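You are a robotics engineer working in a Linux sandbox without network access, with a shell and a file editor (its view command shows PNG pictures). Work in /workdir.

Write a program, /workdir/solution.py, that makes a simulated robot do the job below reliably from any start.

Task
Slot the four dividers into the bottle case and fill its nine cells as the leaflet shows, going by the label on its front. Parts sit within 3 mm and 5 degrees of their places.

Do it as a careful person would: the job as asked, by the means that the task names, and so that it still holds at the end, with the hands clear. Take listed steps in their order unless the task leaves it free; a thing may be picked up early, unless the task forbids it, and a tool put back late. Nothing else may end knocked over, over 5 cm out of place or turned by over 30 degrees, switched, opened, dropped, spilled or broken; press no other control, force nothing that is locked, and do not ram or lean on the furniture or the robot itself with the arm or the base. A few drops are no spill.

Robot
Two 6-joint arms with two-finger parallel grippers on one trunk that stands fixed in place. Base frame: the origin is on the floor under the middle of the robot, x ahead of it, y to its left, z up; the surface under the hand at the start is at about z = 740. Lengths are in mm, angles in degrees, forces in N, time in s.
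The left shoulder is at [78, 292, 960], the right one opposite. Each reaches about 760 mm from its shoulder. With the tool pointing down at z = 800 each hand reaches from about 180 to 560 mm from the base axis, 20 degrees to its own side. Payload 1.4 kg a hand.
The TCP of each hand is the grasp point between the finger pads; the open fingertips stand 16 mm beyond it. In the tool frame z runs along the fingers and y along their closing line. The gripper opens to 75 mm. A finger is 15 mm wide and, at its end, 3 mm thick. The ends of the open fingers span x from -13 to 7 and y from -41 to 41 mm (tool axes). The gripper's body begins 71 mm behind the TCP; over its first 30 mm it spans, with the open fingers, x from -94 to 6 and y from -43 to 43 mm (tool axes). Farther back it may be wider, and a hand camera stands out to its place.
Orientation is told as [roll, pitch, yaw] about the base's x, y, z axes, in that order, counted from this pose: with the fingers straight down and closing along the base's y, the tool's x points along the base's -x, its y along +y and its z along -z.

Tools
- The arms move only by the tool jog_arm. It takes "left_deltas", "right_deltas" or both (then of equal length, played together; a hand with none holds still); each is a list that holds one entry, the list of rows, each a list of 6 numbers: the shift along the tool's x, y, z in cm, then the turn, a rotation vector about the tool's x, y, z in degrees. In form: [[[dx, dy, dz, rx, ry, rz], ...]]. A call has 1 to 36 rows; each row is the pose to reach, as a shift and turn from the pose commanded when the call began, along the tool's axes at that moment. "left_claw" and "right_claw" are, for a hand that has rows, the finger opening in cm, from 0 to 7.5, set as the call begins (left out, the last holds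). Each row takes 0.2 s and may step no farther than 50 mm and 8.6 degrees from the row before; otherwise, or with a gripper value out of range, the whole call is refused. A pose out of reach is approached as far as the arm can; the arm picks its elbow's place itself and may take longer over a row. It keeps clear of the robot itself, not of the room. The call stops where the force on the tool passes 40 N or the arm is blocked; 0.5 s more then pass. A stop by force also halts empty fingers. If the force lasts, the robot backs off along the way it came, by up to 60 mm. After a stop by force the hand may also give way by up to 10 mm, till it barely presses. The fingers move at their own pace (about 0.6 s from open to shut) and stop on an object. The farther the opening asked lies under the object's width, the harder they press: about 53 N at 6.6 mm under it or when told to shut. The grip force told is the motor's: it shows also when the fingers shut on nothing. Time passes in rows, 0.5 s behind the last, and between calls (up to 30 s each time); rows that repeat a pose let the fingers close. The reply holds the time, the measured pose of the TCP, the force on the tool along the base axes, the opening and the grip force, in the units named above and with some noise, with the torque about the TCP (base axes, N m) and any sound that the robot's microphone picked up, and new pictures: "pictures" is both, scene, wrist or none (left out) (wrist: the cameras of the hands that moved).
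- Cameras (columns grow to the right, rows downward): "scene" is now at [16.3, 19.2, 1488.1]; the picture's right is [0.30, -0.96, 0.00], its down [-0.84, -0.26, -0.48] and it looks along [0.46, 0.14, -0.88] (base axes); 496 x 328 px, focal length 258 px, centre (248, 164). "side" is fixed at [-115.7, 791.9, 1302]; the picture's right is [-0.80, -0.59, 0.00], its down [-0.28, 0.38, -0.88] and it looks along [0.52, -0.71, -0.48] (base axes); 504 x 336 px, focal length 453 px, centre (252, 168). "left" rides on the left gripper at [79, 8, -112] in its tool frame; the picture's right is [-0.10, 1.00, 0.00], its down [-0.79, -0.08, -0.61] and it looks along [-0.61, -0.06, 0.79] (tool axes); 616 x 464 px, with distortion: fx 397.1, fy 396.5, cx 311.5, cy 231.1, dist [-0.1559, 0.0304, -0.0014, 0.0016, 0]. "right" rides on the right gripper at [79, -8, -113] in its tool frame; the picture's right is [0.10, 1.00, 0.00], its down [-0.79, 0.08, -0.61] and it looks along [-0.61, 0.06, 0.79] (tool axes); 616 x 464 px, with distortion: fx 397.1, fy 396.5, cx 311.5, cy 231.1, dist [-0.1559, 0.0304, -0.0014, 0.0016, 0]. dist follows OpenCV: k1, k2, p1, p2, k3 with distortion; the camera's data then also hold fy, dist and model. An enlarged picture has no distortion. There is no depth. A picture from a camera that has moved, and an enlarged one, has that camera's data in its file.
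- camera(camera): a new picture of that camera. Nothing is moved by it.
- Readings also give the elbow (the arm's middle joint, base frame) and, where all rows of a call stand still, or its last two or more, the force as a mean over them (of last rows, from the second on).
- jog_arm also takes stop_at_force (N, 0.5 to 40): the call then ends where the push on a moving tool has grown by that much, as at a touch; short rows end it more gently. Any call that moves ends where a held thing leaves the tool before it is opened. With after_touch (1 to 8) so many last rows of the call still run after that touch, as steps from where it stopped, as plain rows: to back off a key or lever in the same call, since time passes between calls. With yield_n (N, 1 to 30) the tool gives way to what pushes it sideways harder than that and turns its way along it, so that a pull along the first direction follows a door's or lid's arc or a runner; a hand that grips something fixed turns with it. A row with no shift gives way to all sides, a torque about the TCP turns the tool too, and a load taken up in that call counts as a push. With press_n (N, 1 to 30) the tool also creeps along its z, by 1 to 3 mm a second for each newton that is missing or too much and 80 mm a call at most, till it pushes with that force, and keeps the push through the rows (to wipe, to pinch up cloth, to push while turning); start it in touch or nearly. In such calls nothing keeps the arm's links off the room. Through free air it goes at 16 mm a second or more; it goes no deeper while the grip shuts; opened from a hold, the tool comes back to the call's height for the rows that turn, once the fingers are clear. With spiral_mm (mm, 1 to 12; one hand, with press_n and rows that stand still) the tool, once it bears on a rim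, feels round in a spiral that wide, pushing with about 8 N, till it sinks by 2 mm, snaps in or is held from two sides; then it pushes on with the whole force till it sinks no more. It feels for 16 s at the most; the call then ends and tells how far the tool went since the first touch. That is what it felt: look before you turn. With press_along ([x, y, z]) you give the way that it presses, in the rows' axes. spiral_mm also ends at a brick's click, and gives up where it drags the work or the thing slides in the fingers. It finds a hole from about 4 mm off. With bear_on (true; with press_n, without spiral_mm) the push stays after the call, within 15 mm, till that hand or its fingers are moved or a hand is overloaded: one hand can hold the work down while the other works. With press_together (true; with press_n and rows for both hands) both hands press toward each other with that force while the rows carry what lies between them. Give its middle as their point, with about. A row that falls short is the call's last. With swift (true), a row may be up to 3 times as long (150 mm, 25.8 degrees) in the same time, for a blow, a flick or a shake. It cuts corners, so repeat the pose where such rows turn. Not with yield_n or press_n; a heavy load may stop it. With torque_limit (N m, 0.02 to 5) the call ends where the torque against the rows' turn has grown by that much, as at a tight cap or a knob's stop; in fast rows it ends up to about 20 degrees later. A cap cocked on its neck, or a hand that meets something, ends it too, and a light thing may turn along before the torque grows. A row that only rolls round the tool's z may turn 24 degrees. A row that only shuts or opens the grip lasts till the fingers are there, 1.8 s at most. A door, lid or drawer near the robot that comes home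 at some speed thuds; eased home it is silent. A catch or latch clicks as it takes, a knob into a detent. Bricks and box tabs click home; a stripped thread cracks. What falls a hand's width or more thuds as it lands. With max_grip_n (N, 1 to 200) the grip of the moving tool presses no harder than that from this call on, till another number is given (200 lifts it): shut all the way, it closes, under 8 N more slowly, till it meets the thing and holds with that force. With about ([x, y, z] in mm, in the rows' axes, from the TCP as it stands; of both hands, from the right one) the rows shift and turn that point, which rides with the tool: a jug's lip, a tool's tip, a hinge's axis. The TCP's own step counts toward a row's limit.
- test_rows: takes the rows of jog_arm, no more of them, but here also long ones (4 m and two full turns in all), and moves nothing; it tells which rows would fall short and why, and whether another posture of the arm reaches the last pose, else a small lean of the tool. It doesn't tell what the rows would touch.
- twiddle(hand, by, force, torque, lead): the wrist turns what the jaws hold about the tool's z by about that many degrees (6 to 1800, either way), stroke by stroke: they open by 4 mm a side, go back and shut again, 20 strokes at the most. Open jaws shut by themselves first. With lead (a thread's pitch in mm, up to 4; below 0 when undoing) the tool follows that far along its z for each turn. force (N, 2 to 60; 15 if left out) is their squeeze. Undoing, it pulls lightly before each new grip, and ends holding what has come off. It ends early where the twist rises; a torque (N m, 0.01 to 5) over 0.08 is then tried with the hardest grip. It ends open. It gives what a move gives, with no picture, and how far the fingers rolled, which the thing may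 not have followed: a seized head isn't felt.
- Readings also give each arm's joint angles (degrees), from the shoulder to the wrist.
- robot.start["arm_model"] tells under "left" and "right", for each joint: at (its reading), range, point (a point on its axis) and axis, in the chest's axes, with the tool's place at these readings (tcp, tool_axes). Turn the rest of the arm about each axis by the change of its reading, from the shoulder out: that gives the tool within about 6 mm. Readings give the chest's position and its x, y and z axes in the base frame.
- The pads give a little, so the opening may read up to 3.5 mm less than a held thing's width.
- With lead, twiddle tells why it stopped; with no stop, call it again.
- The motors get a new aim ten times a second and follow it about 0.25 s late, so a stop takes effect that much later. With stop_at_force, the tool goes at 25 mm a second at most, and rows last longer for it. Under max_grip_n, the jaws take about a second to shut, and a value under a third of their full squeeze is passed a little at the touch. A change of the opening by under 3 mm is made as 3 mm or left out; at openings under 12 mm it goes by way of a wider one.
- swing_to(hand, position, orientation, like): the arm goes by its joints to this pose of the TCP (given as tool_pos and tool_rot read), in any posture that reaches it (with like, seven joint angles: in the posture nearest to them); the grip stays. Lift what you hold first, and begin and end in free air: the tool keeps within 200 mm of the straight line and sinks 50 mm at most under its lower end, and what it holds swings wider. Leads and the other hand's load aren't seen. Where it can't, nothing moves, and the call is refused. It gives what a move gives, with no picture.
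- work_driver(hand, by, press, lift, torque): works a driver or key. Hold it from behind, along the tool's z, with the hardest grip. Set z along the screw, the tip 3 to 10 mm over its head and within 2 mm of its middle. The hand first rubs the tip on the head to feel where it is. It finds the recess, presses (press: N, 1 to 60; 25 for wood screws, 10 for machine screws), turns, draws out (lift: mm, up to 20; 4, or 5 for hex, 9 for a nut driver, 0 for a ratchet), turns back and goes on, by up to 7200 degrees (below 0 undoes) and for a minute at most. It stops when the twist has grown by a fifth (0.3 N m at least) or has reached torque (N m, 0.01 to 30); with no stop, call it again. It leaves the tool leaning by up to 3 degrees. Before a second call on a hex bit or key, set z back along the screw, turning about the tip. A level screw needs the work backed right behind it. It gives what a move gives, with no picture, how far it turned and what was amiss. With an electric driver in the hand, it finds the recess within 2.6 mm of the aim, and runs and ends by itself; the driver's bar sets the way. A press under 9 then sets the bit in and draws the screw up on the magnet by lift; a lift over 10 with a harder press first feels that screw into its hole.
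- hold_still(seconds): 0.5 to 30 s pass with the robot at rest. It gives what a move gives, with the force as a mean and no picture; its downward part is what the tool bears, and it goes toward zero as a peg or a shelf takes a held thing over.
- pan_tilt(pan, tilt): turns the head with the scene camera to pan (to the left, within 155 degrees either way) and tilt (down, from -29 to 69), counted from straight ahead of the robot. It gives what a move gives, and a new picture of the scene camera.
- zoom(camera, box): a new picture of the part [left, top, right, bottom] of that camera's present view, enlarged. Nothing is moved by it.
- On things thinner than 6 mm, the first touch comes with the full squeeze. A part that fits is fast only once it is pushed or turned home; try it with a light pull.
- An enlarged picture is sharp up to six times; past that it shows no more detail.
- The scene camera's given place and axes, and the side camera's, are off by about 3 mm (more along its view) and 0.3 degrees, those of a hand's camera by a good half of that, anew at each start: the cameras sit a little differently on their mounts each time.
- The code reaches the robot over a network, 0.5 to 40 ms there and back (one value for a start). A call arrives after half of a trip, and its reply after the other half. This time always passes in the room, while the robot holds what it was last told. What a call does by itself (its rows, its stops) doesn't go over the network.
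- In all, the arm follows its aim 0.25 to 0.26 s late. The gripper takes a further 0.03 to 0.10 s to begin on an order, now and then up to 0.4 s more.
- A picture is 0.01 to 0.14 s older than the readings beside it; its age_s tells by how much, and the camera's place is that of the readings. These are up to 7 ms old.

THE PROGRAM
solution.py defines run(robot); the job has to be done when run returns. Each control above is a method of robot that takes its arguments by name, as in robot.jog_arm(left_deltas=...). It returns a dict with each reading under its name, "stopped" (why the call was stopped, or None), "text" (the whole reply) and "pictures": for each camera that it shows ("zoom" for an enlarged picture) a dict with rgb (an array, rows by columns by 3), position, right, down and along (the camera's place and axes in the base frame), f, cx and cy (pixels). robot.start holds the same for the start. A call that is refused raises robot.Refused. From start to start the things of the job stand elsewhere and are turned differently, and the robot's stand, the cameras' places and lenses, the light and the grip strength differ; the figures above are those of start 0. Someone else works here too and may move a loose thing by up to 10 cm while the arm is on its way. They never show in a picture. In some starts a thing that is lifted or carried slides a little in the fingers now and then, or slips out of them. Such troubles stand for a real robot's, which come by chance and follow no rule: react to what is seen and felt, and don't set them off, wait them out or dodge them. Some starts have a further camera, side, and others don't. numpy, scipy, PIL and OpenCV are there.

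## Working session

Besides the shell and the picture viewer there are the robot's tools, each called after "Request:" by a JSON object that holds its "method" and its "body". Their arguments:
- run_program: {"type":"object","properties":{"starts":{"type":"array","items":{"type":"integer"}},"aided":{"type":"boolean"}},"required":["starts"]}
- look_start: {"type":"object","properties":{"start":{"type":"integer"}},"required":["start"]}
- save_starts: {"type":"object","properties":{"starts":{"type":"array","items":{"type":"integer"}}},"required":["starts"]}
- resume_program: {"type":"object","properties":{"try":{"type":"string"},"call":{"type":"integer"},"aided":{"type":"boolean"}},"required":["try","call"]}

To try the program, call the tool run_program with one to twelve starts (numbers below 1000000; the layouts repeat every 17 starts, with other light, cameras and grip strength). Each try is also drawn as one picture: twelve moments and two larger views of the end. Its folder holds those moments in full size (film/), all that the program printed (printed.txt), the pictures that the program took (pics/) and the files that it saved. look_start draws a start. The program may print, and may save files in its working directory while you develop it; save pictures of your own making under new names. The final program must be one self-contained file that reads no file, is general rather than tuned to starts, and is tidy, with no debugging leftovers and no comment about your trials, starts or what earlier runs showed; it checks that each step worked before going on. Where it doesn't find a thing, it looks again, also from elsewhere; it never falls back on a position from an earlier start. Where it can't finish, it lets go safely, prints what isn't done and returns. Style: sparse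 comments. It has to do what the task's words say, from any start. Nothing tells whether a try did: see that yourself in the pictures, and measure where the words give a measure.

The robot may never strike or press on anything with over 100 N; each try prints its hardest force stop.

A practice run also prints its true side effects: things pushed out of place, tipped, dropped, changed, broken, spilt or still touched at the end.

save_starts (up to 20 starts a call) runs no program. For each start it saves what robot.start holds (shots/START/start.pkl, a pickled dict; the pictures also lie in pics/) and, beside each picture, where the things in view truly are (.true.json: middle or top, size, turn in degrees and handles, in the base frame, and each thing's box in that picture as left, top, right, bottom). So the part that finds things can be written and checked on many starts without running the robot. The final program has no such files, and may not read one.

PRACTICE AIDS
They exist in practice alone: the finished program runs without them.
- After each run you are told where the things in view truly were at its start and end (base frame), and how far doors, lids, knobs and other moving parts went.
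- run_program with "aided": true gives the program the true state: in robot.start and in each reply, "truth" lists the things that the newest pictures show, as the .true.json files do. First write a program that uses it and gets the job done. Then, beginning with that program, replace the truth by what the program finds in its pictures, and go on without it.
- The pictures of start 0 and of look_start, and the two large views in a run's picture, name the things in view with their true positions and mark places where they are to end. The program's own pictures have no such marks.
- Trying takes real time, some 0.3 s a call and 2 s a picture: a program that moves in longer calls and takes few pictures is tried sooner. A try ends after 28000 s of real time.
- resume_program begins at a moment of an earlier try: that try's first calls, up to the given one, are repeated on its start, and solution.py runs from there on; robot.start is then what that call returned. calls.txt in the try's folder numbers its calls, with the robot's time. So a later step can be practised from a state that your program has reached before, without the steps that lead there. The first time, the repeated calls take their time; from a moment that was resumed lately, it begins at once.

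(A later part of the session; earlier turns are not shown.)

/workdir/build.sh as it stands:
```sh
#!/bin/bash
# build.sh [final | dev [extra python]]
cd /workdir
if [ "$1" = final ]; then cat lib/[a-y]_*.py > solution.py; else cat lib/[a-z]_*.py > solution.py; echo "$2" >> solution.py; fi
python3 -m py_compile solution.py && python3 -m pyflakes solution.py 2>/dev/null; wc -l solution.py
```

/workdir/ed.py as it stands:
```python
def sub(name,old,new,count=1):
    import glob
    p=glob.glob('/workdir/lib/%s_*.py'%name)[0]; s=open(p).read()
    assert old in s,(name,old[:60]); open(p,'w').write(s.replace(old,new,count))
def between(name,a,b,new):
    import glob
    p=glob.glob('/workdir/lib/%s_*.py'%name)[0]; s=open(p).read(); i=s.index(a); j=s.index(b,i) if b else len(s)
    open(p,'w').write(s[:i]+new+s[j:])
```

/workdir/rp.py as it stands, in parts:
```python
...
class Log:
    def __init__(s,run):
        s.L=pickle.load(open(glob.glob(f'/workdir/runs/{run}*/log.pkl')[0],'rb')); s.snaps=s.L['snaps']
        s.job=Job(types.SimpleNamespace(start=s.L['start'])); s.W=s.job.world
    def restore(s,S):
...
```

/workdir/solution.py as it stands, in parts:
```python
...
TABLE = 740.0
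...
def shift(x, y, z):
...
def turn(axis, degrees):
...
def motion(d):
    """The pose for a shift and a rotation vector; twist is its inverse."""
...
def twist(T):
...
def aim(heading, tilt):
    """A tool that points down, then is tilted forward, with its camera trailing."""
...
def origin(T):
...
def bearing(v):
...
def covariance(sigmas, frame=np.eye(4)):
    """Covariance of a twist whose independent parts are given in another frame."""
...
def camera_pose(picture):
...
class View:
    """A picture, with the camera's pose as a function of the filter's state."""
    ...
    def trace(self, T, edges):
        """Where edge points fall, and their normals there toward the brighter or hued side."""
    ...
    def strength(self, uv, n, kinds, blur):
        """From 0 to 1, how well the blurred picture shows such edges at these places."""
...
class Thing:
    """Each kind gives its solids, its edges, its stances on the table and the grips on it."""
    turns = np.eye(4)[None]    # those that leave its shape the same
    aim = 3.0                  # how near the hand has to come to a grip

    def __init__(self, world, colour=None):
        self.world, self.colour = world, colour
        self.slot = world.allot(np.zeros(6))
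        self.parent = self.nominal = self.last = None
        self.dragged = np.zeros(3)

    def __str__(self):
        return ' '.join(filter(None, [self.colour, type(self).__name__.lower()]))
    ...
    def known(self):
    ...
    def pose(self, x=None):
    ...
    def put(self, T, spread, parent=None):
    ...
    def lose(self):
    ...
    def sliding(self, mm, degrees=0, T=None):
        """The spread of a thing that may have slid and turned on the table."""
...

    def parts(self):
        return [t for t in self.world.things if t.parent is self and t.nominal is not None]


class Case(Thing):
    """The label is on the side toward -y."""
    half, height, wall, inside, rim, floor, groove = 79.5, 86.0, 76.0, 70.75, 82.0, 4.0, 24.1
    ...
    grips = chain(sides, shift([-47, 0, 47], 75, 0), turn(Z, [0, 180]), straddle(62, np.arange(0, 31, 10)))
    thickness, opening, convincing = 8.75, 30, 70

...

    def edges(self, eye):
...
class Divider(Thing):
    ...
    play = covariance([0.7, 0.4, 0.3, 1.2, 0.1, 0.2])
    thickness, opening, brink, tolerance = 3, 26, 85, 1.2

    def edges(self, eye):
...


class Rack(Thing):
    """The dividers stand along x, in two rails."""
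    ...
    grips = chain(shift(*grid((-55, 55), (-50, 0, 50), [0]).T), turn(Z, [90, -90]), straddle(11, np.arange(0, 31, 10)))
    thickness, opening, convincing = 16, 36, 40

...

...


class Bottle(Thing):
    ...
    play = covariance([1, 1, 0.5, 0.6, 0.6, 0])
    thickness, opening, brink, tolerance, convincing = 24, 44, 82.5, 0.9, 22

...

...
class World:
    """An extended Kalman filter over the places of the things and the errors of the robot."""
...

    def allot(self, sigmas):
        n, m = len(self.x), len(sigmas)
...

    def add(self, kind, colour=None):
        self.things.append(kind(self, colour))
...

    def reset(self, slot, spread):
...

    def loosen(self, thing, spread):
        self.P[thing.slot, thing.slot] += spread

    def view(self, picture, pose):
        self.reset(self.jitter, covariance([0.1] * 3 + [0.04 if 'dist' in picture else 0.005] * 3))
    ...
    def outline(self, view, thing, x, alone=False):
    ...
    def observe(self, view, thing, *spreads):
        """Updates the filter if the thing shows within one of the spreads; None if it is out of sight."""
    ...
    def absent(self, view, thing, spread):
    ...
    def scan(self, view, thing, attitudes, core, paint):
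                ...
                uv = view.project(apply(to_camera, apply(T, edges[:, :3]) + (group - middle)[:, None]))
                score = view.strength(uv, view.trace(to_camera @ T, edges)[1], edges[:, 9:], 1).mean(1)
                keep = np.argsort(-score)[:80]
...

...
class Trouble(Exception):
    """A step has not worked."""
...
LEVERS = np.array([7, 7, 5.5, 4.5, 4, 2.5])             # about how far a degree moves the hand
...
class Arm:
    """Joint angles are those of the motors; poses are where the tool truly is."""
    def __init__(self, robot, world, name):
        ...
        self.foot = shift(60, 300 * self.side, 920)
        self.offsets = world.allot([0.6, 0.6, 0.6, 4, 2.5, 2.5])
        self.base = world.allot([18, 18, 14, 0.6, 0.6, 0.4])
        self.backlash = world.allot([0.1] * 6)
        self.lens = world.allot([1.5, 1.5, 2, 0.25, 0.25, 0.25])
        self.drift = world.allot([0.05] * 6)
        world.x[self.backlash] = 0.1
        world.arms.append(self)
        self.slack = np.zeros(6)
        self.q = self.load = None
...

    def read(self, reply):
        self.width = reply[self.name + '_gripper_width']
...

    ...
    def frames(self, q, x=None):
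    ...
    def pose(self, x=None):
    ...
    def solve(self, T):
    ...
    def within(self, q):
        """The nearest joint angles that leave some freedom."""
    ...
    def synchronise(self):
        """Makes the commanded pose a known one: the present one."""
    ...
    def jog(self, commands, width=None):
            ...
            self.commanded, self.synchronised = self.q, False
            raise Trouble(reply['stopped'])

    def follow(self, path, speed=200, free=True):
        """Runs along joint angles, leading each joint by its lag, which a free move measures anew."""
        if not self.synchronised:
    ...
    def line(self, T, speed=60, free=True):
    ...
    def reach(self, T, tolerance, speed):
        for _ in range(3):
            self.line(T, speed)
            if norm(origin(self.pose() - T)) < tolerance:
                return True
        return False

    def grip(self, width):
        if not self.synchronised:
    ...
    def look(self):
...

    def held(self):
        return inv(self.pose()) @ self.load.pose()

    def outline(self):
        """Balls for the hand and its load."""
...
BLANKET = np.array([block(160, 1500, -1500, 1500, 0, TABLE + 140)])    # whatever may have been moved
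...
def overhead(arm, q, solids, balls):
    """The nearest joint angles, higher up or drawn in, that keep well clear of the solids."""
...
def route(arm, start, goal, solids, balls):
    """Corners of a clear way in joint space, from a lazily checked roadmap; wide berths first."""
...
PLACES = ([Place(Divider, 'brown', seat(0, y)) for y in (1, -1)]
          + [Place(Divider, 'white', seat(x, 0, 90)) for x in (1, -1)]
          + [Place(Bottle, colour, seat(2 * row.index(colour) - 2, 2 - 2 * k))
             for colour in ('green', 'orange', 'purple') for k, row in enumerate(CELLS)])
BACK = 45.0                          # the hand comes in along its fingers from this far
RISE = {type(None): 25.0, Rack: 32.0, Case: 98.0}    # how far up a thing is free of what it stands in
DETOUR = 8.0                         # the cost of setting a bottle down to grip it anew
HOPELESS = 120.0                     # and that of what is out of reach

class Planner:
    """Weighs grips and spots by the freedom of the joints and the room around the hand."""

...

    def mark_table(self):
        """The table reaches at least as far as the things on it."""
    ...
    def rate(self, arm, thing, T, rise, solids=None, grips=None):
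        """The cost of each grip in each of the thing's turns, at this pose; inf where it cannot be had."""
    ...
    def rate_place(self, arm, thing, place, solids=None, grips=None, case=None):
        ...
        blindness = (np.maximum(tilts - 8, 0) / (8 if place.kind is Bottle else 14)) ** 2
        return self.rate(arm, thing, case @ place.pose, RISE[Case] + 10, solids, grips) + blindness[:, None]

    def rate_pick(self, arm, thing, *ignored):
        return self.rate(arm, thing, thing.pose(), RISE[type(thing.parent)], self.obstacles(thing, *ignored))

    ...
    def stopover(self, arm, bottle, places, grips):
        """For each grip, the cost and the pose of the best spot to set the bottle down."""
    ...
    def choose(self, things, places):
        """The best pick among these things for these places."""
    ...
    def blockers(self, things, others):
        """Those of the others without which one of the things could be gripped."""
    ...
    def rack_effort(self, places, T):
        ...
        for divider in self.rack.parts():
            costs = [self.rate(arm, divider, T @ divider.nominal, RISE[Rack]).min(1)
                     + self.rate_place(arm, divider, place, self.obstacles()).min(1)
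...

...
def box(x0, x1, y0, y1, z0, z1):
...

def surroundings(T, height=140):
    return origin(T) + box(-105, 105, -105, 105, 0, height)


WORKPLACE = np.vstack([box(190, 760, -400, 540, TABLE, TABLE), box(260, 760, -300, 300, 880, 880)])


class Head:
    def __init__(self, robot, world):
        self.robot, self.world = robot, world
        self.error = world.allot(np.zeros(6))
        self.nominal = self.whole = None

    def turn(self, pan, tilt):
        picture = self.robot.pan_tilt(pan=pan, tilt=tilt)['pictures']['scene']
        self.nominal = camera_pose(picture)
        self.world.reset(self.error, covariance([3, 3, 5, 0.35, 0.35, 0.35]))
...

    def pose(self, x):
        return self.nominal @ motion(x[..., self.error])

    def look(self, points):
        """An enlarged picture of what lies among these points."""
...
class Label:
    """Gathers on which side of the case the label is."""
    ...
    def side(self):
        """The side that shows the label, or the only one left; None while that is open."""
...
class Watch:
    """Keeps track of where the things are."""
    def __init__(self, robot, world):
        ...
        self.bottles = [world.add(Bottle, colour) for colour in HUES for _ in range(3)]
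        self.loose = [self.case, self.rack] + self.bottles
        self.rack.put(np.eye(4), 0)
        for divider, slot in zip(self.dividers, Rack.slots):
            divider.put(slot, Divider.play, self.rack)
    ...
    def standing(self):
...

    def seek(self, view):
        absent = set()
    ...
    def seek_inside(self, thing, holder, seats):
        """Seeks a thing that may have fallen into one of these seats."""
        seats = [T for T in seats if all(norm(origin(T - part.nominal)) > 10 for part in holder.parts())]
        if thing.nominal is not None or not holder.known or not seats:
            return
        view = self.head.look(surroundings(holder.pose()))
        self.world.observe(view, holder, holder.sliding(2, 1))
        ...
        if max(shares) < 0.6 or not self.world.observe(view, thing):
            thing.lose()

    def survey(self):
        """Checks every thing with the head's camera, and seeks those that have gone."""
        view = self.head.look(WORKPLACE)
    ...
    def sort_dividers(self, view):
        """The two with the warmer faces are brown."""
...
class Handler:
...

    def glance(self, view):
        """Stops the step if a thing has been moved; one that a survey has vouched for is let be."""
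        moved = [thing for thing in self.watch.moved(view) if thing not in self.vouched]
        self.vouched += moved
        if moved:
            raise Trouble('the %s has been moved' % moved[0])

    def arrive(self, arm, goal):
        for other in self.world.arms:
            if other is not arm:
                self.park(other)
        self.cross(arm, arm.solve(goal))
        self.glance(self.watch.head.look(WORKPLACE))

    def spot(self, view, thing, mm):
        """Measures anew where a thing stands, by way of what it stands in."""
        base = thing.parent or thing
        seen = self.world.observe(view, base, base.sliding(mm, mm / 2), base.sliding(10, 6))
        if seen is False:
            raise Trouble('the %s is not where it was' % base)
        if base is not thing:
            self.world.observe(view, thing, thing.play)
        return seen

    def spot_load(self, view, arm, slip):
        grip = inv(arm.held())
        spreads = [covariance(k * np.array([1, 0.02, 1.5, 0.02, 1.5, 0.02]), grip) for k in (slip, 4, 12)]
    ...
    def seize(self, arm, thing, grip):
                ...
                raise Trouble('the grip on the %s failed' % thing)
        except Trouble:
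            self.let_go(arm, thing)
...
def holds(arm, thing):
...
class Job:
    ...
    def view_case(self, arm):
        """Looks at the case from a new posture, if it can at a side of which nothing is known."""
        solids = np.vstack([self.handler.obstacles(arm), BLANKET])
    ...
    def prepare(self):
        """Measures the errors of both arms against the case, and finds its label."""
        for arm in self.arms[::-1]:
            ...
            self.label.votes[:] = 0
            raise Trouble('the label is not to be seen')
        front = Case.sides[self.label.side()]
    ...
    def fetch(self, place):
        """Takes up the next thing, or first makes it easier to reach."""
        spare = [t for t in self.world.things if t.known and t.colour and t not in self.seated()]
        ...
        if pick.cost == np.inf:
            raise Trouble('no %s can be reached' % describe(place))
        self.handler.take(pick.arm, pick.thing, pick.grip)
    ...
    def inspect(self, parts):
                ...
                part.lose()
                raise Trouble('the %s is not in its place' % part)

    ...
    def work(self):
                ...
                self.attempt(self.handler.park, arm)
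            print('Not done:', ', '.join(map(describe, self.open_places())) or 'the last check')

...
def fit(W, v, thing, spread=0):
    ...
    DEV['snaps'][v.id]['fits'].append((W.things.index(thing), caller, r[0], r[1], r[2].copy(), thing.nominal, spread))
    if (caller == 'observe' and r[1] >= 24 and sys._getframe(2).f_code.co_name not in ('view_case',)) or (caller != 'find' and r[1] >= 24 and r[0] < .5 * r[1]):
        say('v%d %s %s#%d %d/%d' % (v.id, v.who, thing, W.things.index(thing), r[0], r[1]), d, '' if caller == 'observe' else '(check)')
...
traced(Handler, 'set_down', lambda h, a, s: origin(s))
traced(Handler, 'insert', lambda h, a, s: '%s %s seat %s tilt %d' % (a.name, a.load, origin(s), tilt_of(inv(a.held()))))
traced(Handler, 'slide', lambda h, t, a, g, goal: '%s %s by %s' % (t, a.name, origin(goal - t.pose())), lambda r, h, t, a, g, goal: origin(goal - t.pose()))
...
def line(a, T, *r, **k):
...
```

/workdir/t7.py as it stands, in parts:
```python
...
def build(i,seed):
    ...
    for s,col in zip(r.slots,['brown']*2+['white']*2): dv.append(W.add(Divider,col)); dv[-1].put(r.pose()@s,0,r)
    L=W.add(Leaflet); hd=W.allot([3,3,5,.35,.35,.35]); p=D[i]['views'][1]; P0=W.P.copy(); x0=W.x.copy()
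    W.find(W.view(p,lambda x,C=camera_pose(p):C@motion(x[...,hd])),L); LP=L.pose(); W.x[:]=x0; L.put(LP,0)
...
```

```bash
cd /workdir && export OMP_NUM_THREADS=1 && cat > lib/h_hand.py <<'EOF'
# Handling

class Handler:
    """Moves the arms, takes things and puts them away, looking before each step."""

    def __init__(self, world, watch, planner):
        self.world, self.watch, self.planner = world, watch, planner

    def obstacles(self, arm):
        others = [other.solids() for other in self.world.arms if other is not arm]
        return np.vstack([self.planner.obstacles(arm.load)] + others)

    def go(self, arm, goal, solids, speed):
        if norm((goal - arm.q) * LEVERS) < 3:
            return
        corners = route(arm, arm.q, goal, solids, arm.outline())
        if corners is None:
            raise Trouble('no clear way for the %s arm' % arm.name)
        for corner in corners:
            arm.follow([corner], speed)

    def descend(self, arm, T):
        self.go(arm, arm.solve(T), self.obstacles(arm), 100)

    def cross(self, arm, goal):
        """Passes high over the table to a pose above the goal."""
        solids = self.obstacles(arm)
        covered = np.vstack([solids, BLANKET])
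        self.go(arm, overhead(arm, arm.q, covered, arm.outline()), solids, 120)
        self.go(arm, overhead(arm, goal, covered, arm.outline()), covered, 200)

    def park(self, *arms):
        for arm in arms:
            aside = arm.solve(shift(240, 480 * arm.side, 990) @ aim(40 * arm.side, 15))
            if norm((aside - arm.q) * LEVERS) > 90:
                self.cross(arm, aside)

    def arrive(self, arm, T):
        self.park(*(other for other in self.world.arms if other is not arm))
        self.cross(arm, arm.solve(T))
        self.watch.glance(self.watch.head.look(WORKPLACE))

    def seize(self, arm, thing, grip):
        def tool(back):
            return thing.pose() @ grip @ shift(0, 0, -back)

        arm.grip(thing.opening)
        self.arrive(arm, tool(BACK))
        view = arm.look()
        seen = self.watch.spot(view, thing, 3)
        self.watch.glance(view)
        if norm(origin(arm.pose() - tool(BACK))) > 15:
            self.descend(arm, tool(BACK))
            seen = self.watch.spot(arm.look(), thing, 1)
        if not seen and not self.watch.spot(self.watch.close_up(thing), thing, 1):
            raise Trouble('the %s is out of sight' % thing)
        try:
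            arm.line(tool(26))
            if arm.reach(tool(0), 3, 40) > 5:
                raise Trouble('the hand did not get round the %s' % thing)
            arm.grip(0)
            if not arm.holds(thing):
                raise Trouble('the grip on the %s failed' % thing)
        except Trouble:
            self.let_go(arm, thing)
            raise

    def let_go(self, arm, thing):
        arm.load = None
        arm.grip(thing.opening)
        arm.follow(arm.within(arm.solve(arm.pose() @ shift(0, 0, -np.linspace(5, BACK, 9)))), 80)

    def take(self, arm, thing, grip):
        rise = clear_of(thing.parent)
        self.seize(arm, thing, grip)
        # The fingers centre the thing and turn it parallel to themselves.
        askew = twist(inv(arm.pose()) @ thing.pose() @ grip) * [1, 0, 1, 0, 1, 0]
        thing.put(arm.pose() @ motion(askew) @ inv(grip), covariance([0.7, 0.5, 0.7, 0.6, 0.5, 0.6], grip), arm)
        arm.load = thing
        arm.reach(shift(0, 0, rise) @ arm.pose(), 10, 60)

    def set_down(self, arm, spot):
        thing = arm.load

        def tool(height):
            return shift(0, 0, height) @ spot @ inv(arm.held())

        self.arrive(arm, tool(25))
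        self.watch.spot_load(arm.look(), arm, 1)
        self.watch.spot_load(self.watch.close_up(thing), arm, 0.1)
        self.descend(arm, tool(25))
        arm.line(tool(6))
        for push in (2, 6, 12):
            arm.line(tool(-push), 25, free=False)
            if origin(thing.pose())[2] < TABLE + 2.5:
                break
        T = shift(*origin(thing.pose())[:2], TABLE)
        thing.put(T, thing.sliding(2, 0, T))
        self.let_go(arm, thing)

    def insert(self, arm, holder, seat):
        """Puts the load on this seat of the case or the rack."""
        thing, watch, depth = arm.load, self.watch, holder.depth

        def tool(height):
            return holder.pose() @ shift(0, 0, height) @ seat @ inv(arm.held())

        def offset():
            return origin(inv(holder.pose() @ seat) @ thing.pose())

        def measure(doubt):
            view = arm.look()
            found = watch.spot(view, holder, 0.3 + doubt), watch.spot_load(view, arm, 0.5 + doubt)
            view = watch.close_up(holder, 190)
            if not watch.spot(view, holder, 0.1 if found[0] else 1 + doubt) and not found[0]:
                raise Trouble('the %s is out of sight' % holder)
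            if not watch.spot_load(view, arm, 0.1 if found[1] else 1 + doubt) and not found[1]:
                raise Trouble('the %s does not show in the hand' % thing)

        def centre(height, tolerances):
            for tolerance in tolerances:
                arm.line(tool(height), 30)
                if norm(offset()[:2]) < tolerance:
                    break

        def sink():
            for height in np.linspace(depth - 12, 9, 1 + int(depth / 35)):
                arm.line(tool(height), 30 if height == depth - 12 else 60, free=False)
                if offset()[2] > height + 8:
                    return False
            if isinstance(thing, Bottle) and norm(offset()[:2]) > 1.2:
                centre(5, (1.2, 1.5))
            for push in (2, 8, 16):
                arm.line(tool(-push), 30, free=False)
                if offset()[2] < 3:
                    break
            return offset()[2] < 6

        gate = tool(depth + 30)
        self.arrive(arm, shift(*gate[:2, 2] * -170, 0) @ gate)
        view = arm.look()
        watch.spot(view, holder, 3)
        watch.spot_load(view, arm, 1)
        self.descend(arm, tool(depth + 30))
        for attempt in range(4):
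            arm.line(tool(depth + 18), 40)
            measure(attempt)
            arm.line(tool(depth + thing.brink + 6), 30)
            centre(depth + thing.brink, thing.tolerance * np.array([1, 1, 1.3, 1.6]))
            try:
                if sink():
                    thing.put(holder.pose() @ seat, thing.play, holder)
                    return self.let_go(arm, thing)
            except Trouble:
                if arm.load is None or not arm.holds(thing):
                    raise
            arm.line(tool(depth + 30), free=False)
        raise Trouble('the %s does not go in' % thing)

    def slide(self, thing, arm, grip, goal):
        self.seize(arm, thing, grip)
        start, held = thing.pose(), inv(arm.pose()) @ thing.pose()
        lead = np.zeros(3)
        try:
            for _ in range(3):
                arm.line(shift(*lead) @ goal @ inv(held), 40, free=False)
                short = origin(goal - arm.pose() @ held) * [1, 1, 0]
                if norm(short) < 3:
                    break
                lead += short
        finally:
            now = arm.pose() @ held
            T = shift(*origin(now)[:2], origin(start)[2]) @ turn(Z, bearing(now[:3, 0]))
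            thing.put(T, thing.sliding(3, 3, T))
            thing.dragged += origin(T - start)
            arm.synchronise()
            self.let_go(arm, thing)
        self.watch.spot(arm.look(), thing, 1)


EOF
cat > lib/i_job.py <<'EOF'
# The job

PATIENCE = 16    # steps without progress


def fills(thing, place):
    return (type(thing), thing.colour) == place[:2] and norm(origin(thing.nominal - place.pose)) < 1


def describe(place):
    return '%s %s' % (place.colour, place.kind.__name__.lower())


class Job:
    def __init__(self, robot):
        self.robot = robot
        self.world = World()
        self.arms = [Arm(robot, self.world, name) for name in ('left', 'right')]
        self.watch = Watch(robot, self.world)
        self.case, self.rack = self.watch.case, self.watch.rack
        self.planner = Planner(self.world, self.case, self.rack, self.watch.leaflet)
        self.handler = Handler(self.world, self.watch, self.planner)
        self.label = Label(self.world, self.case)
        self.places = None
        self.visited = {arm: [] for arm in self.arms}
        self.reseated = []
        self.sure = self.stopover = self.done = False

    def open_places(self, colour=None):
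        return [place for place in self.places or PLACES if colour in (None, place.colour)
                and not any(fills(part, place) for part in self.case.parts())]

    def seated(self, thing):
        return thing.parent is self.case and any(fills(thing, place) for place in self.places)

    def take_stock(self):
        for arm in self.arms:
            if arm.load and not arm.holds(arm.load):
                arm.load.lose()
                arm.load = None
        self.handler.park(*self.arms)
        if self.case in self.watch.survey() and not self.case.parts():
            self.places, self.label.votes[:] = None, 0
        if not (self.case.known and self.rack.known):
            self.look_around(lambda: self.case.known and self.rack.known)
            raise Trouble('the case or the rack was not to be seen')
        if self.planner.bounds is None:
            view = self.watch.close_up(self.rack, 90)
            self.watch.spot(view, self.rack, 0)
            self.watch.sort_dividers(view)
            self.planner.mark_table()
        self.sure = True

    def viewpoints(self, arm, target):
        self.handler.park(*(other for other in self.arms if other is not arm))
        return viewpoints(arm, np.array(target), np.vstack([self.handler.obstacles(arm), BLANKET]))

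    def look_around(self, found):
        """Seeks with the wrist cameras what the head cannot see."""
        for x, y in ((560, 200), (350, 200), (480, 420), (560, -20), (350, -20), (560, -260), (350, -260)):
            arm = self.arms[y < 0]
            q = self.viewpoints(arm, (x, y, TABLE))
            if len(q) and not arm.load and not found():
                self.handler.cross(arm, q[origin(arm.frames(q)[-1])[:, 2].argmax()])
                view = arm.look()
                for thing in self.watch.standing():
                    self.world.observe(view, thing)
                self.watch.seek(view)

    def view_case(self, arm):
        """Looks at the case from a new posture, if it can at a side of which nothing is known."""
        q = self.viewpoints(arm, origin(self.case.pose()) + [0, 0, 50])
        if not len(q):
            arm.sightings = np.inf
            return
        if self.visited[arm]:
            score = norm((q[:, None] - self.visited[arm]) * LEVERS, axis=2).min(1)
            if self.label.side() is None:
                facing = self.label.facing(origin(arm.frames(q)[-1] @ arm.mount))
                score += 1000 * np.clip(facing[:, self.label.votes == 0], 0, 0.35).sum(1)
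        else:
            score = -norm((q - np.median(q, 0)) * LEVERS, axis=1)
        self.handler.cross(arm, q[score.argmax()])
        self.visited[arm].append(arm.q)
        view = arm.look()
        if not self.world.observe(view, self.case):
            if arm.sightings < 3:
                arm.forget()
            raise Trouble('the case is not where the %s hand sought it' % arm.name)
        arm.sightings += 1
        self.label.read(view)
        for thing in self.watch.standing()[1:]:
            self.world.observe(view, thing)

    def prepare(self):
        """Measures the errors of both arms against the case, and finds its label."""
        view = self.watch.close_up(self.case, 90)
        self.watch.spot(view, self.case, 0)
        self.label.read(view)
        for arm in self.arms[::-1]:
            while arm.sightings < 5:
                self.view_case(arm)
        for arm in self.arms * 2:
            if self.label.side() is None:
                self.view_case(arm)
        if self.label.side() is None:
            self.label.votes[:] = 0
            raise Trouble('the label is not to be seen')
        front = Case.sides[self.label.side()]
        self.places = [place._replace(pose=front @ place.pose) for place in PLACES]
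        self.draw_near(self.case, self.planner.case_effort, 12)

    def draw_near(self, thing, effort, gain):
        drag = self.planner.drag(thing, lambda T: effort(self.open_places(), T), gain)
        if drag:
            self.handler.slide(thing, *drag)
        return bool(drag)

    def fetch(self, place):
        """Takes up the next thing, or first makes it easier to reach."""
        spare = [t for t in self.world.things if t.known and t.colour and not self.seated(t)]
        things = [t for t in spare if t.parent is self.case][:1] or [t for t in spare if t.colour == place.colour]
        if not things:
            self.look_around(lambda: sum(t.known and t.colour == place.colour for t in self.world.things) > sum(
                t.colour == place.colour for t in self.case.parts()))
            raise Trouble('no %s was to be seen' % describe(place))
        if not self.rack.parts() and self.draw_near(self.rack, lambda places, T: 0, 1):
            return
        pick = self.planner.choose(things, self.open_places(things[0].colour))
        if pick.cost > 20 and place.kind is Divider and self.draw_near(self.rack, self.planner.rack_effort, 5):
            return
        if pick.cost > 40 and self.draw_near(self.case, self.planner.case_effort, 10):
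            return
        self.stopover = pick.place is None or pick.place.colour != place.colour
        if pick.cost == np.inf:
            for other in self.planner.blockers(things, [t for t in spare if isinstance(t, Bottle)]):
                pick = min(pick, self.planner.choose([other], self.open_places(other.colour)), key=lambda p: p.cost)
        if pick.cost == np.inf:
            raise Trouble('no %s can be reached' % describe(place))
        self.handler.take(pick.arm, pick.thing, pick.grip)

    def best_seat(self, arm, holder, seats):
        thing, grips, solids = arm.load, inv(arm.held())[None], self.handler.obstacles(arm)
        costs = np.array([self.planner.rate(arm, thing, holder.pose() @ T, holder.depth + 30, solids, grips)[0]
                          for T in seats])
        k, j = np.unravel_index(costs.argmin(), costs.shape)
        return seats[k] @ thing.turns[j] if costs[k, j] < np.inf else None

    def put_aside(self, arm):
        """A bottle goes on a free spot of the table, a divider back into the rack."""
        thing = arm.load
        if isinstance(thing, Bottle):
            cost, spot = self.planner.stopover(arm, thing, self.open_places(thing.colour), inv(arm.held())[None])
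            if cost[0] < np.inf:
                return self.handler.set_down(arm, spot[0])
        else:
            seat = self.best_seat(arm, self.rack, self.rack.vacant(Rack.slots))
            if seat is not None:
                return self.handler.insert(arm, self.rack, seat)
        raise Trouble('nowhere to put the %s' % thing)

    def deliver(self, arm):
        thing = arm.load
        self.handler.park(*(other for other in self.arms if other is not arm))
        seat = self.best_seat(arm, self.case, [place.pose for place in self.open_places(thing.colour)])
        if seat is None or self.stopover:
            return self.put_aside(arm)
        self.handler.insert(arm, self.case, seat)
        self.watch.vouched = []
        view = arm.look()
        self.watch.spot(view, thing, 1)
        if self.world.absent(view, thing, thing.play):
            self.handler.park(arm)
            self.inspect([thing])
        elif norm(origin(thing.pose() - self.case.pose() @ seat)) > 2.4 and thing not in self.reseated:
            self.reseated.append(thing)
            thing.put(thing.pose(), thing.play, self.case)

    def inspect(self, parts):
        view = self.watch.close_up(self.case)
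        self.watch.spot(view, self.case, 1)
        for part in parts:
            if self.world.absent(view, part, part.play):
                part.lose()
                raise Trouble('the %s is not in its place' % part)

    def step(self):
        laden = [arm for arm in self.arms if arm.load]
        if not self.sure:
            self.take_stock()
        elif self.places is None:
            self.prepare()
        elif laden:
            self.deliver(laden[0])
        elif self.open_places():
            self.fetch(self.open_places()[0])
        else:
            self.take_stock()
            self.inspect(self.case.parts())
            self.done = True

    def attempt(self, action, *arguments):
        try:
            action(*arguments)
        except (Trouble, self.robot.Refused) as trouble:
            print('Trouble:', trouble)
            self.sure = False

    def give_up(self):
        for arm in self.arms:
            if arm.load:
                self.attempt(self.put_aside, arm)
            self.attempt(self.handler.park, arm)
        print('Not done:', ', '.join(map(describe, self.open_places())) or 'the last check')

    def work(self):
        fewest, patience = len(PLACES), PATIENCE
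        while patience and not self.done:
            self.attempt(self.step)
            patience -= 1
            if len(self.open_places()) < fewest:
                fewest, patience = len(self.open_places()), PATIENCE
        if not self.done:
            self.give_up()


def run(robot):
    Job(robot).work()
EOF
python3 - <<'EOF'
from ed import *
sub('c','''    def parts(self):
        return [t for t in self.world.things if t.parent is self and t.nominal is not None]
''','''    def parts(self):
        return [t for t in self.world.things if t.parent is self and t.nominal is not None]

    def vacant(self, seats):
        return [T for T in seats if all(norm(origin(T - part.nominal)) > 10 for part in self.parts())]
''')
sub('c','''    aim = 3.0                  # how near the hand has to come to a grip
''','')
sub('c','thickness, opening, convincing = 8.75, 30, 70','depth, thickness, opening, convincing = rim - floor, 8.75, 30, 70')
sub('c','thickness, opening, convincing = 16, 36, 40','depth, thickness, opening, convincing = height - base, 16, 36, 40')
sub('c','3, 26, 85, 1.2','3, 26, 7, 1.2'); sub('c','24, 44, 82.5, 0.9, 22','24, 44, 4.5, 0.9, 22')
sub('e','''        for _ in range(3):
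            self.line(T, speed)
            if norm(origin(self.pose() - T)) < tolerance:
                return True
        return False
''','''        for _ in range(3):
            self.line(T, speed)
            miss = norm(origin(self.pose() - T))
            if miss < tolerance:
                break
        return miss
''')
sub('e','''            raise Trouble(reply['stopped'])
''','''            raise Trouble(reply['stopped'])
        if self.load and not self.holds(self.load):
            raise Trouble('the %s has left the hand' % self.load)
''')
sub('e','''    def held(self):''','''    def holds(self, thing):
        return max(thing.thickness - 5, 0.7) < self.width < thing.thickness + 3

    def held(self):''')
sub('e','''        self.offsets = world.allot([0.6, 0.6, 0.6, 4, 2.5, 2.5])
        self.base = world.allot([18, 18, 14, 0.6, 0.6, 0.4])
        self.backlash = world.allot([0.1] * 6)
        self.lens = world.allot([1.5, 1.5, 2, 0.25, 0.25, 0.25])
        self.drift = world.allot([0.05] * 6)
        world.x[self.backlash] = 0.1
        world.arms.append(self)
''','''        self.offsets, self.base, self.backlash, self.lens, self.drift = (world.allot() for _ in range(5))
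        self.forget()
        world.arms.append(self)
''')
sub('e','''    def read(self, reply):''','''    def forget(self):
        """Starts anew on the errors of the arm."""
        for slot, sigmas in ((self.offsets, [0.6, 0.6, 0.6, 4, 2.5, 2.5]), (self.base, [18, 18, 14, 0.6, 0.6, 0.4]),
                             (self.backlash, [0.1] * 6), (self.lens, [1.5, 1.5, 2, 0.25, 0.25, 0.25]),
                             (self.drift, [0.05] * 6)):
            self.world.reset(slot, covariance(sigmas))
        self.world.x[self.backlash] = 0.1
        self.sightings = 0

    def read(self, reply):''')
between('d','''    def allot(''','''    def add(''','''    def allot(self):
        self.x, self.P = np.pad(self.x, (0, 6)), np.pad(self.P, (0, 6))
        return slice(len(self.x) - 6, len(self.x))

''')
sub('d','''    def loosen(self, thing, spread):
        self.P[thing.slot, thing.slot] += spread

''','')
for f in 'cdg': sub(f,'allot(np.zeros(6))','allot()')
sub('d','''                score = view.strength(uv, view.trace(to_camera @ T, edges)[1], edges[:, 9:], 1).mean(1)''','''                blur = 1 if norm(origin(to_camera @ T)) > view.focal[0] else 2
                score = view.strength(uv, view.trace(to_camera @ T, edges)[1], edges[:, 9:], blur).mean(1)''')
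sub('f','''RISE = {type(None): 25.0, Rack: 32.0, Case: 98.0}    # how far up a thing is free of what it stands in
''','')
sub('f','''class Planner:''','''def clear_of(holder):
    """How far to lift a thing out of what it stands in."""
    return holder.depth + 12 if holder else 25


class Planner:''')
sub('f','RISE[Case] + 10','Case.depth + 30'); sub('f','RISE[type(thing.parent)]','clear_of(thing.parent)'); sub('f','RISE[Rack]','clear_of(self.rack)')
between('g','''class Head:''','''    def pose(self, x):''','''class Head:
    def __init__(self, robot, world):
        self.robot, self.world = robot, world
        picture = robot.pan_tilt(pan=5, tilt=58)['pictures']['scene']
        self.nominal, self.error = camera_pose(picture), world.allot()
        world.reset(self.error, covariance([3, 3, 5, 0.35, 0.35, 0.35]))
        self.whole = View(picture, self.pose)

''')
sub('g','''        self.loose = [self.case, self.rack] + self.bottles
''','''        self.loose = [self.case, self.rack] + self.bottles
        self.vouched = []
''')
sub('g','''    def seek(self, view):''','''    def glance(self, view):
        """Stops the step if a thing has been moved; one that a survey has since vouched for is let be."""
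        moved = [thing for thing in self.moved(view) if thing not in self.vouched]
        self.vouched += moved
        if moved:
            raise Trouble('the %s has been moved' % moved[0])

    def close_up(self, thing, height=140):
        return self.head.look(origin(thing.pose()) + box(-105, 105, -105, 105, 0, height))

    def spot(self, view, thing, mm):
        """Measures anew where a thing stands, by way of what it stands in."""
        base = thing.parent or thing
        seen = self.world.observe(view, base, base.sliding(mm, mm / 2), base.sliding(10, 6))
        if seen is False:
            raise Trouble('the %s is not where it was' % base)
        if base is not thing:
            self.world.observe(view, thing, thing.play)
        return seen

    def spot_load(self, view, arm, slip):
        """Measures anew how the load sits in the fingers."""
        sigmas, grip = np.array([1, 0.1, 1.2, 0.2, 1.5, 0.1]), inv(arm.held())
        return self.world.observe(view, arm.load, *(covariance(k * sigmas, grip) for k in (slip, 4, 12)))

    def seek(self, view):''')
sub('g','''        seats = [T for T in seats if all(norm(origin(T - part.nominal)) > 10 for part in holder.parts())]
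''','''        seats = holder.vacant(seats)
''')
sub('g','view = self.head.look(surroundings(holder.pose()))','view = self.close_up(holder)')
sub('g','''def surroundings(T, height=140):
    return origin(T) + box(-105, 105, -105, 105, 0, height)


''','')
sub('g','''            thing.lose()
        self.seek(view)
''','''            thing.lose()
            self.vouched = []
        self.seek(view)
''')
sub('z',"lambda h, a, s: '%s %s seat %s tilt %d' % (a.name, a.load, origin(s),","lambda h, a, o, s: '%s %s %s seat %s tilt %d' % (a.name, a.load, o, origin(s),")
sub('z',"not in ('view_case',))","not in ('look_around',) and (sys._getframe(2).f_code.co_name != 'view_case' or isinstance(thing, Case)))")
EOF
python3 - <<'EOF'
s=open('/workdir/rp.py').read()
s=s.replace("s.job=Job(types.SimpleNamespace(start=s.L['start']))","s.job=Job(types.SimpleNamespace(start=s.L['start'],pan_tilt=lambda **k:[c[2] for c in s.L['calls'] if c[0]=='pan_tilt'][0]))")
open('/workdir/rp.py','w').write(s)
s=open('/workdir/t7.py').read().replace("hd=W.allot([3,3,5,.35,.35,.35]);","hd=W.allot(); W.reset(hd,covariance([3,3,5,.35,.35,.35]));"); open('/workdir/t7.py','w').write(s)
EOF
./build.sh dev; python3 t7.py 7:0 3:1| cut -c1-250; python3 -m pyflakes solution.py; python3 t13.py 013_start1 | head -3
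```

```text
1840 solution.py
7:0 j4 +0 -0: DRAG-case[-103.   38.](205>29) bL0(5) bL5(5) wL5(10) DRAG-rack[-60.   0.](120>10) wL5(10) DRAG-rack[60.  0.](0>0) gL25(9) gL30(14) gR20> gL10(4) oL20(7) oR20> oL10(5) oR25> oL15(7) pL10(6) pR10> pL10(6) pR45> pL15(7) 14s DONE
3:1 j4 -5 +1: bL0(4) bL0(4) wL5(7) wL5(7) gL20(6) gR20(7) gR20(8) oL10(4) oR15(7) oR15(7) pR10(6) pR25(12) pR25(13) 5s DONE
rms wrist,head,truth [0.95 0.87 0.75 0.86 0.88 0.94]
0 2 0.3037298150845631
0 4 0.447160671514184
python3.13: No module named pyflakes
```

```bash
cd /workdir && ls && cat build.sh && wc -l lib/*.py solution.py && ls runs | tail -20
```

```text
__pycache__
build.sh
cal12.pkl
ck.py
dv.py
ed.py
exp
g1.py
g2.py
g3.py
g4.py
g5.py
g6.py
kin0.py
lib
mk.sh
o1.txt
o2.txt
pics
reach.py
rp.py
runs
shots
solution.py
src
st.py
start0
survey.pkl
t1.py
t10.py
t11.py
t12.py
t13.py
t2.py
t3.py
t4.py
t5.py
t6.py
t7.py
t8.py
t9.py
tile.py
truth.py
#!/bin/bash
# build.sh [final | dev [extra python]]
cd /workdir
if [ "$1" = final ]; then cat lib/[a-y]_*.py > solution.py; else cat lib/[a-z]_*.py > solution.py; echo "$2" >> solution.py; fi
python3 -m py_compile solution.py && python3 -m pyflakes solution.py 2>/dev/null; wc -l solution.py
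   135 lib/a_geo.py
    98 lib/b_view.py
   223 lib/c_things.py
   199 lib/d_world.py
   245 lib/e_arm.py
   263 lib/f_plan.py
   178 lib/g_sight.py
   180 lib/h_hand.py
   228 lib/i_job.py
    90 lib/z_dev.py
  1840 solution.py
  3679 total
009_start24
009_start25
009_start26
009_start27
009_start28
009_start29
009_start30
009_start31
010_start32
010_start33
011_start0
012_start1
012_start4
012_start9
013_start1
013_start4
013_start9
014_start36
014_start41
014_start42
```

```bash
cd /workdir && cat lib/a_geo.py lib/b_view.py
```

```text
"""Slot four dividers into the bottle case and fill its nine cells as the leaflet shows.

Every thing has an edge model that is fitted to the head and wrist pictures. One Kalman filter
holds the places of the things together with the errors of the arms and the cameras.
Lengths are in mm, angles in degrees; poses are 4 x 4 matrices, often in batches.
"""
from collections import namedtuple
from functools import reduce

import cv2
import numpy as np
from numpy.linalg import inv, norm
from scipy.sparse.csgraph import dijkstra
from scipy.spatial.transform import Rotation

X, Y, Z = 0, 1, 2
TABLE = 740.0
DOWN = np.diag([-1.0, 1, -1, 1])


# Geometry

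def shift(x, y, z):
    p = np.stack(np.broadcast_arrays(x, y, z), -1)
    T = np.broadcast_to(np.eye(4), p.shape[:-1] + (4, 4)).copy()
    T[..., :3, 3] = p
    return T


def turn(axis, degrees):
    a = np.radians(degrees)
    i, j = (axis + 1) % 3, (axis + 2) % 3
    T = np.broadcast_to(np.eye(4), np.shape(a) + (4, 4)).copy()
    T[..., i, i] = T[..., j, j] = np.cos(a)
    T[..., j, i] = np.sin(a)
    T[..., i, j] = -np.sin(a)
    return T


def motion(d):
    """The pose for a shift and a rotation vector; twist is its inverse."""
    T = shift(d[..., 0], d[..., 1], d[..., 2])
    T[..., :3, :3] = Rotation.from_rotvec(np.radians(d[..., 3:])).as_matrix()
    return T


def twist(T):
    turned = np.degrees(Rotation.from_matrix(T[..., :3, :3]).as_rotvec())
    return np.concatenate([T[..., :3, 3], turned], -1)


def aim(heading, tilt):
    """A tool that points down, then is tilted forward, with its camera trailing."""
    return turn(Z, heading) @ turn(Y, -np.asarray(tilt, float)) @ DOWN


def chain(*batches):
    """Every product of one pose from each batch."""
    return reduce(lambda a, b: (a[:, None] @ b).reshape(-1, 4, 4), batches)


def apply(T, points):
    return points @ np.swapaxes(T[..., :3, :3], -1, -2) + T[..., None, :3, 3]


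def origin(T):
    return T[..., :3, 3]


def bearing(v):
    return np.degrees(np.arctan2(v[..., 1], v[..., 0]))


def wrap(degrees, period=360):
    return (degrees + period / 2) % period - period / 2


def grid(*axes):
    return np.stack(np.meshgrid(*axes, indexing='ij'), -1).reshape(-1, len(axes)).astype(float)


def covariance(sigmas, frame=np.eye(4)):
    """Covariance of a twist whose independent parts are given in another frame."""
    R, p = frame[:3, :3], origin(frame)
    A = np.block([[R, np.radians(np.cross(p, R.T).T)], [np.zeros((3, 3)), R]])
    return A * np.square(sigmas) @ A.T


# Solids are convex, each a set of 14 planes with outward normals.

def solid(planes):
    planes = np.resize(np.array(planes, float), (14, 4))
    return planes / norm(planes[:, :3], axis=1, keepdims=True)


def block(x0, x1, y0, y1, z0, z1):
    return solid([(-1, 0, 0, x0), (1, 0, 0, -x1), (0, -1, 0, y0), (0, 1, 0, -y1),
                  (0, 0, -1, z0), (0, 0, 1, -z1)])


def prism(z0, z1, r0, r1):
    slope = (r0 - r1) / (z1 - z0)
    sides = [(np.cos(a), np.sin(a), slope, -r0 - slope * z0) for a in np.arange(12) * np.pi / 6]
    return solid(sides + [(0, 0, -1, z0), (0, 0, 1, -z1)])


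def rod(a, b, radius):
    d = b - a
    T = shift(*a) @ turn(Z, bearing(d)) @ turn(Y, np.degrees(np.arccos(d[2] / norm(d))))
    return prism(0, norm(d), radius, radius) @ inv(T)


def grown(solids, margin):
    return solids - [0, 0, 0, margin]


def distance(solids, points):
    """For each point, a lower bound of its distance from the solids."""
    flat = np.float32(points).reshape(-1, 3)
    planes = np.float32(solids)
    nearest = np.full(len(flat), np.inf, np.float32)
    for s in planes:
        np.minimum(nearest, (s[:, :3] @ flat.T + s[:, 3:]).max(0), out=nearest)
    return nearest.reshape(points.shape[:-1])


def hidden(solids, points, eye):
    a = solids[..., :3] @ points.T + solids[..., 3:]
    b = (solids[..., :3] @ eye + solids[..., 3])[..., None]
    t = a / np.where(a == b, 1, a - b)
    enter = np.where(a > 0, np.where(b > 0, 2, t), 0).max(1)
    leave = np.where((a <= 0) & (b > 0), t, 1).min(1)
    return (enter < leave).any(0)


# Pictures

# Directions in the feature space (brightness, red against blue, green against both).
LIGHT, WARM, ANY = (1, 0, 0), (0, 1, 0), (0, 0, 0)
HUES = {'green': (0, 0, 1.3), 'orange': (0, 0.5, -1.3), 'purple': (0, -0.4, -1.1)}


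def camera_pose(picture):
    T = shift(*picture['position'])
    axes = np.transpose([picture['right'], picture['down'], picture['along']])
    T[:3, :3] = Rotation.from_matrix(axes).as_matrix()
    return T


def sample(image, uv):
    count = uv.size // 2
    rows = np.resize(np.float32(uv), (count // 256 + 1, 256, 2))
    values = cv2.remap(image, rows, None, cv2.INTER_LINEAR, borderMode=cv2.BORDER_REPLICATE)
    return values.reshape(-1, 3)[:count].reshape(uv.shape[:-1] + (3,))


class View:
    """A picture, with the camera's pose as a function of the filter's state."""

    def __init__(self, picture, pose):
        self.pose = pose
        self.rgb = np.float32(picture['rgb'])
        self.size = np.array(self.rgb.shape[1::-1])
        self.focal = np.array([picture['f'], picture.get('fy', picture['f'])])
        self.dist = picture.get('dist')
        # The head camera counts from the corner of the first pixel, not from its middle.
        self.centre = np.array([picture['cx'], picture['cy']]) - (0.5 if self.dist is None else 0)
        r, g, b = cv2.split(self.rgb)
        total = r + g + b + 30
        self.features = cv2.merge([np.log(total), 3 * (r - b) / total, 3 * (2 * g - r - b) / total / 2])
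        self.slopes = {}

    def project(self, points):
        xy = points[..., :2] / np.maximum(points[..., 2:], 1)
        if self.dist is not None:
            k1, k2, p1, p2, k3 = self.dist
            x, y = xy[..., 0], xy[..., 1]
            r = np.minimum(x * x + y * y, 2)
            g = 1 + r * (k1 + r * (k2 + r * k3)) + 2 * (p1 * y + p2 * x)
            xy = np.stack([x * g + p2 * r, y * g + p1 * r], -1)
        return xy * self.focal + self.centre

    def contains(self, uv, border=3):
        return ((uv > border) & (uv < self.size - 1 - border)).all(-1)

    def trace(self, T, edges):
        """Where edge points fall, and their normals there toward the brighter or hued side."""
        p = edges[:, :3]
        uv, ahead, aside = self.project(apply(T, np.stack([p, p + edges[:, 3:6], p + edges[:, 6:9]])))
        n = (ahead - uv)[:, ::-1] * [1, -1]
        n *= np.where((n * (aside - uv)).sum(1, keepdims=True) < 0, -1, 1)
        return uv, n / (norm(n, axis=1, keepdims=True) + 1e-9)

    def strength(self, uv, n, kinds, blur):
        """From 0 to 1, how well the blurred picture shows such edges at these places."""
        if blur not in self.slopes:
            soft = cv2.GaussianBlur(self.features, (0, 0), blur)
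            self.slopes[blur] = [cv2.Sobel(soft, -1, d, 1 - d, scale=0.31 * np.hypot(blur, 1)) for d in (1, 0)]
        gx, gy = (sample(g, uv) for g in self.slopes[blur])
        nx, ny = np.float32(n.T[..., None])
        across, along = contrast(gx * nx + gy * ny, kinds), contrast(gx * ny - gy * nx, kinds)
        return np.clip((across - 0.6 * abs(along)) / 0.4, 0, 1) * self.contains(uv, 0)

    def match(self, uv, n, kinds, radius):
        """The offset along each normal to the edge in the picture, and whether there is one."""
        def profile(image, middle, steps):
            line = middle[:, None] + steps[:, None] * n[:, None]
            return sum(sample(image, line + o * (n[:, ::-1] * [1, -1])[:, None]) for o in (-1.5, 0, 1.5)) / 3

        steps = np.arange(-radius - 2, radius + 2.1, 0.5)
        f = profile(self.features, uv, steps)
        g = contrast(f[:, 4:] - f[:, :-4], kinds[:, None])
        g, before, after, steps = g[:, 1:-1], g[:, :-2], g[:, 2:], steps[3:-3]
        score = ((g > before) & (g >= after) & (g > 0.1)) * np.minimum(g, 0.5) * np.exp(-(steps / radius) ** 2)
        offset = steps[score.argmax(1)]

        # The logarithm shifts edges toward their dark side, so finish on the plain colours.
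        steps = np.arange(-2.25, 2.3, 0.25)
        f = profile(self.rgb, uv + offset[:, None] * n, steps)
        f = (f * (f[:, 15] - f[:, 3])[:, None]).sum(2)
        g = np.maximum(f[:, 4:] - f[:, :-4], 0)
        g = np.maximum(g - g.max(1, keepdims=True) / 2, 0) + 1e-6
        return offset + g @ steps[2:-2] / g.sum(1), score.max(1) > 0


def contrast(change, kinds):
    kinds = np.float32(kinds)
    signed = np.einsum('...k,...k->...', change, kinds)
    if kinds.any(-1).all():
        return signed
    return np.where(kinds.any(-1), signed, 0.6 * np.sqrt(np.einsum('...k,...k->...', change, change)))
```

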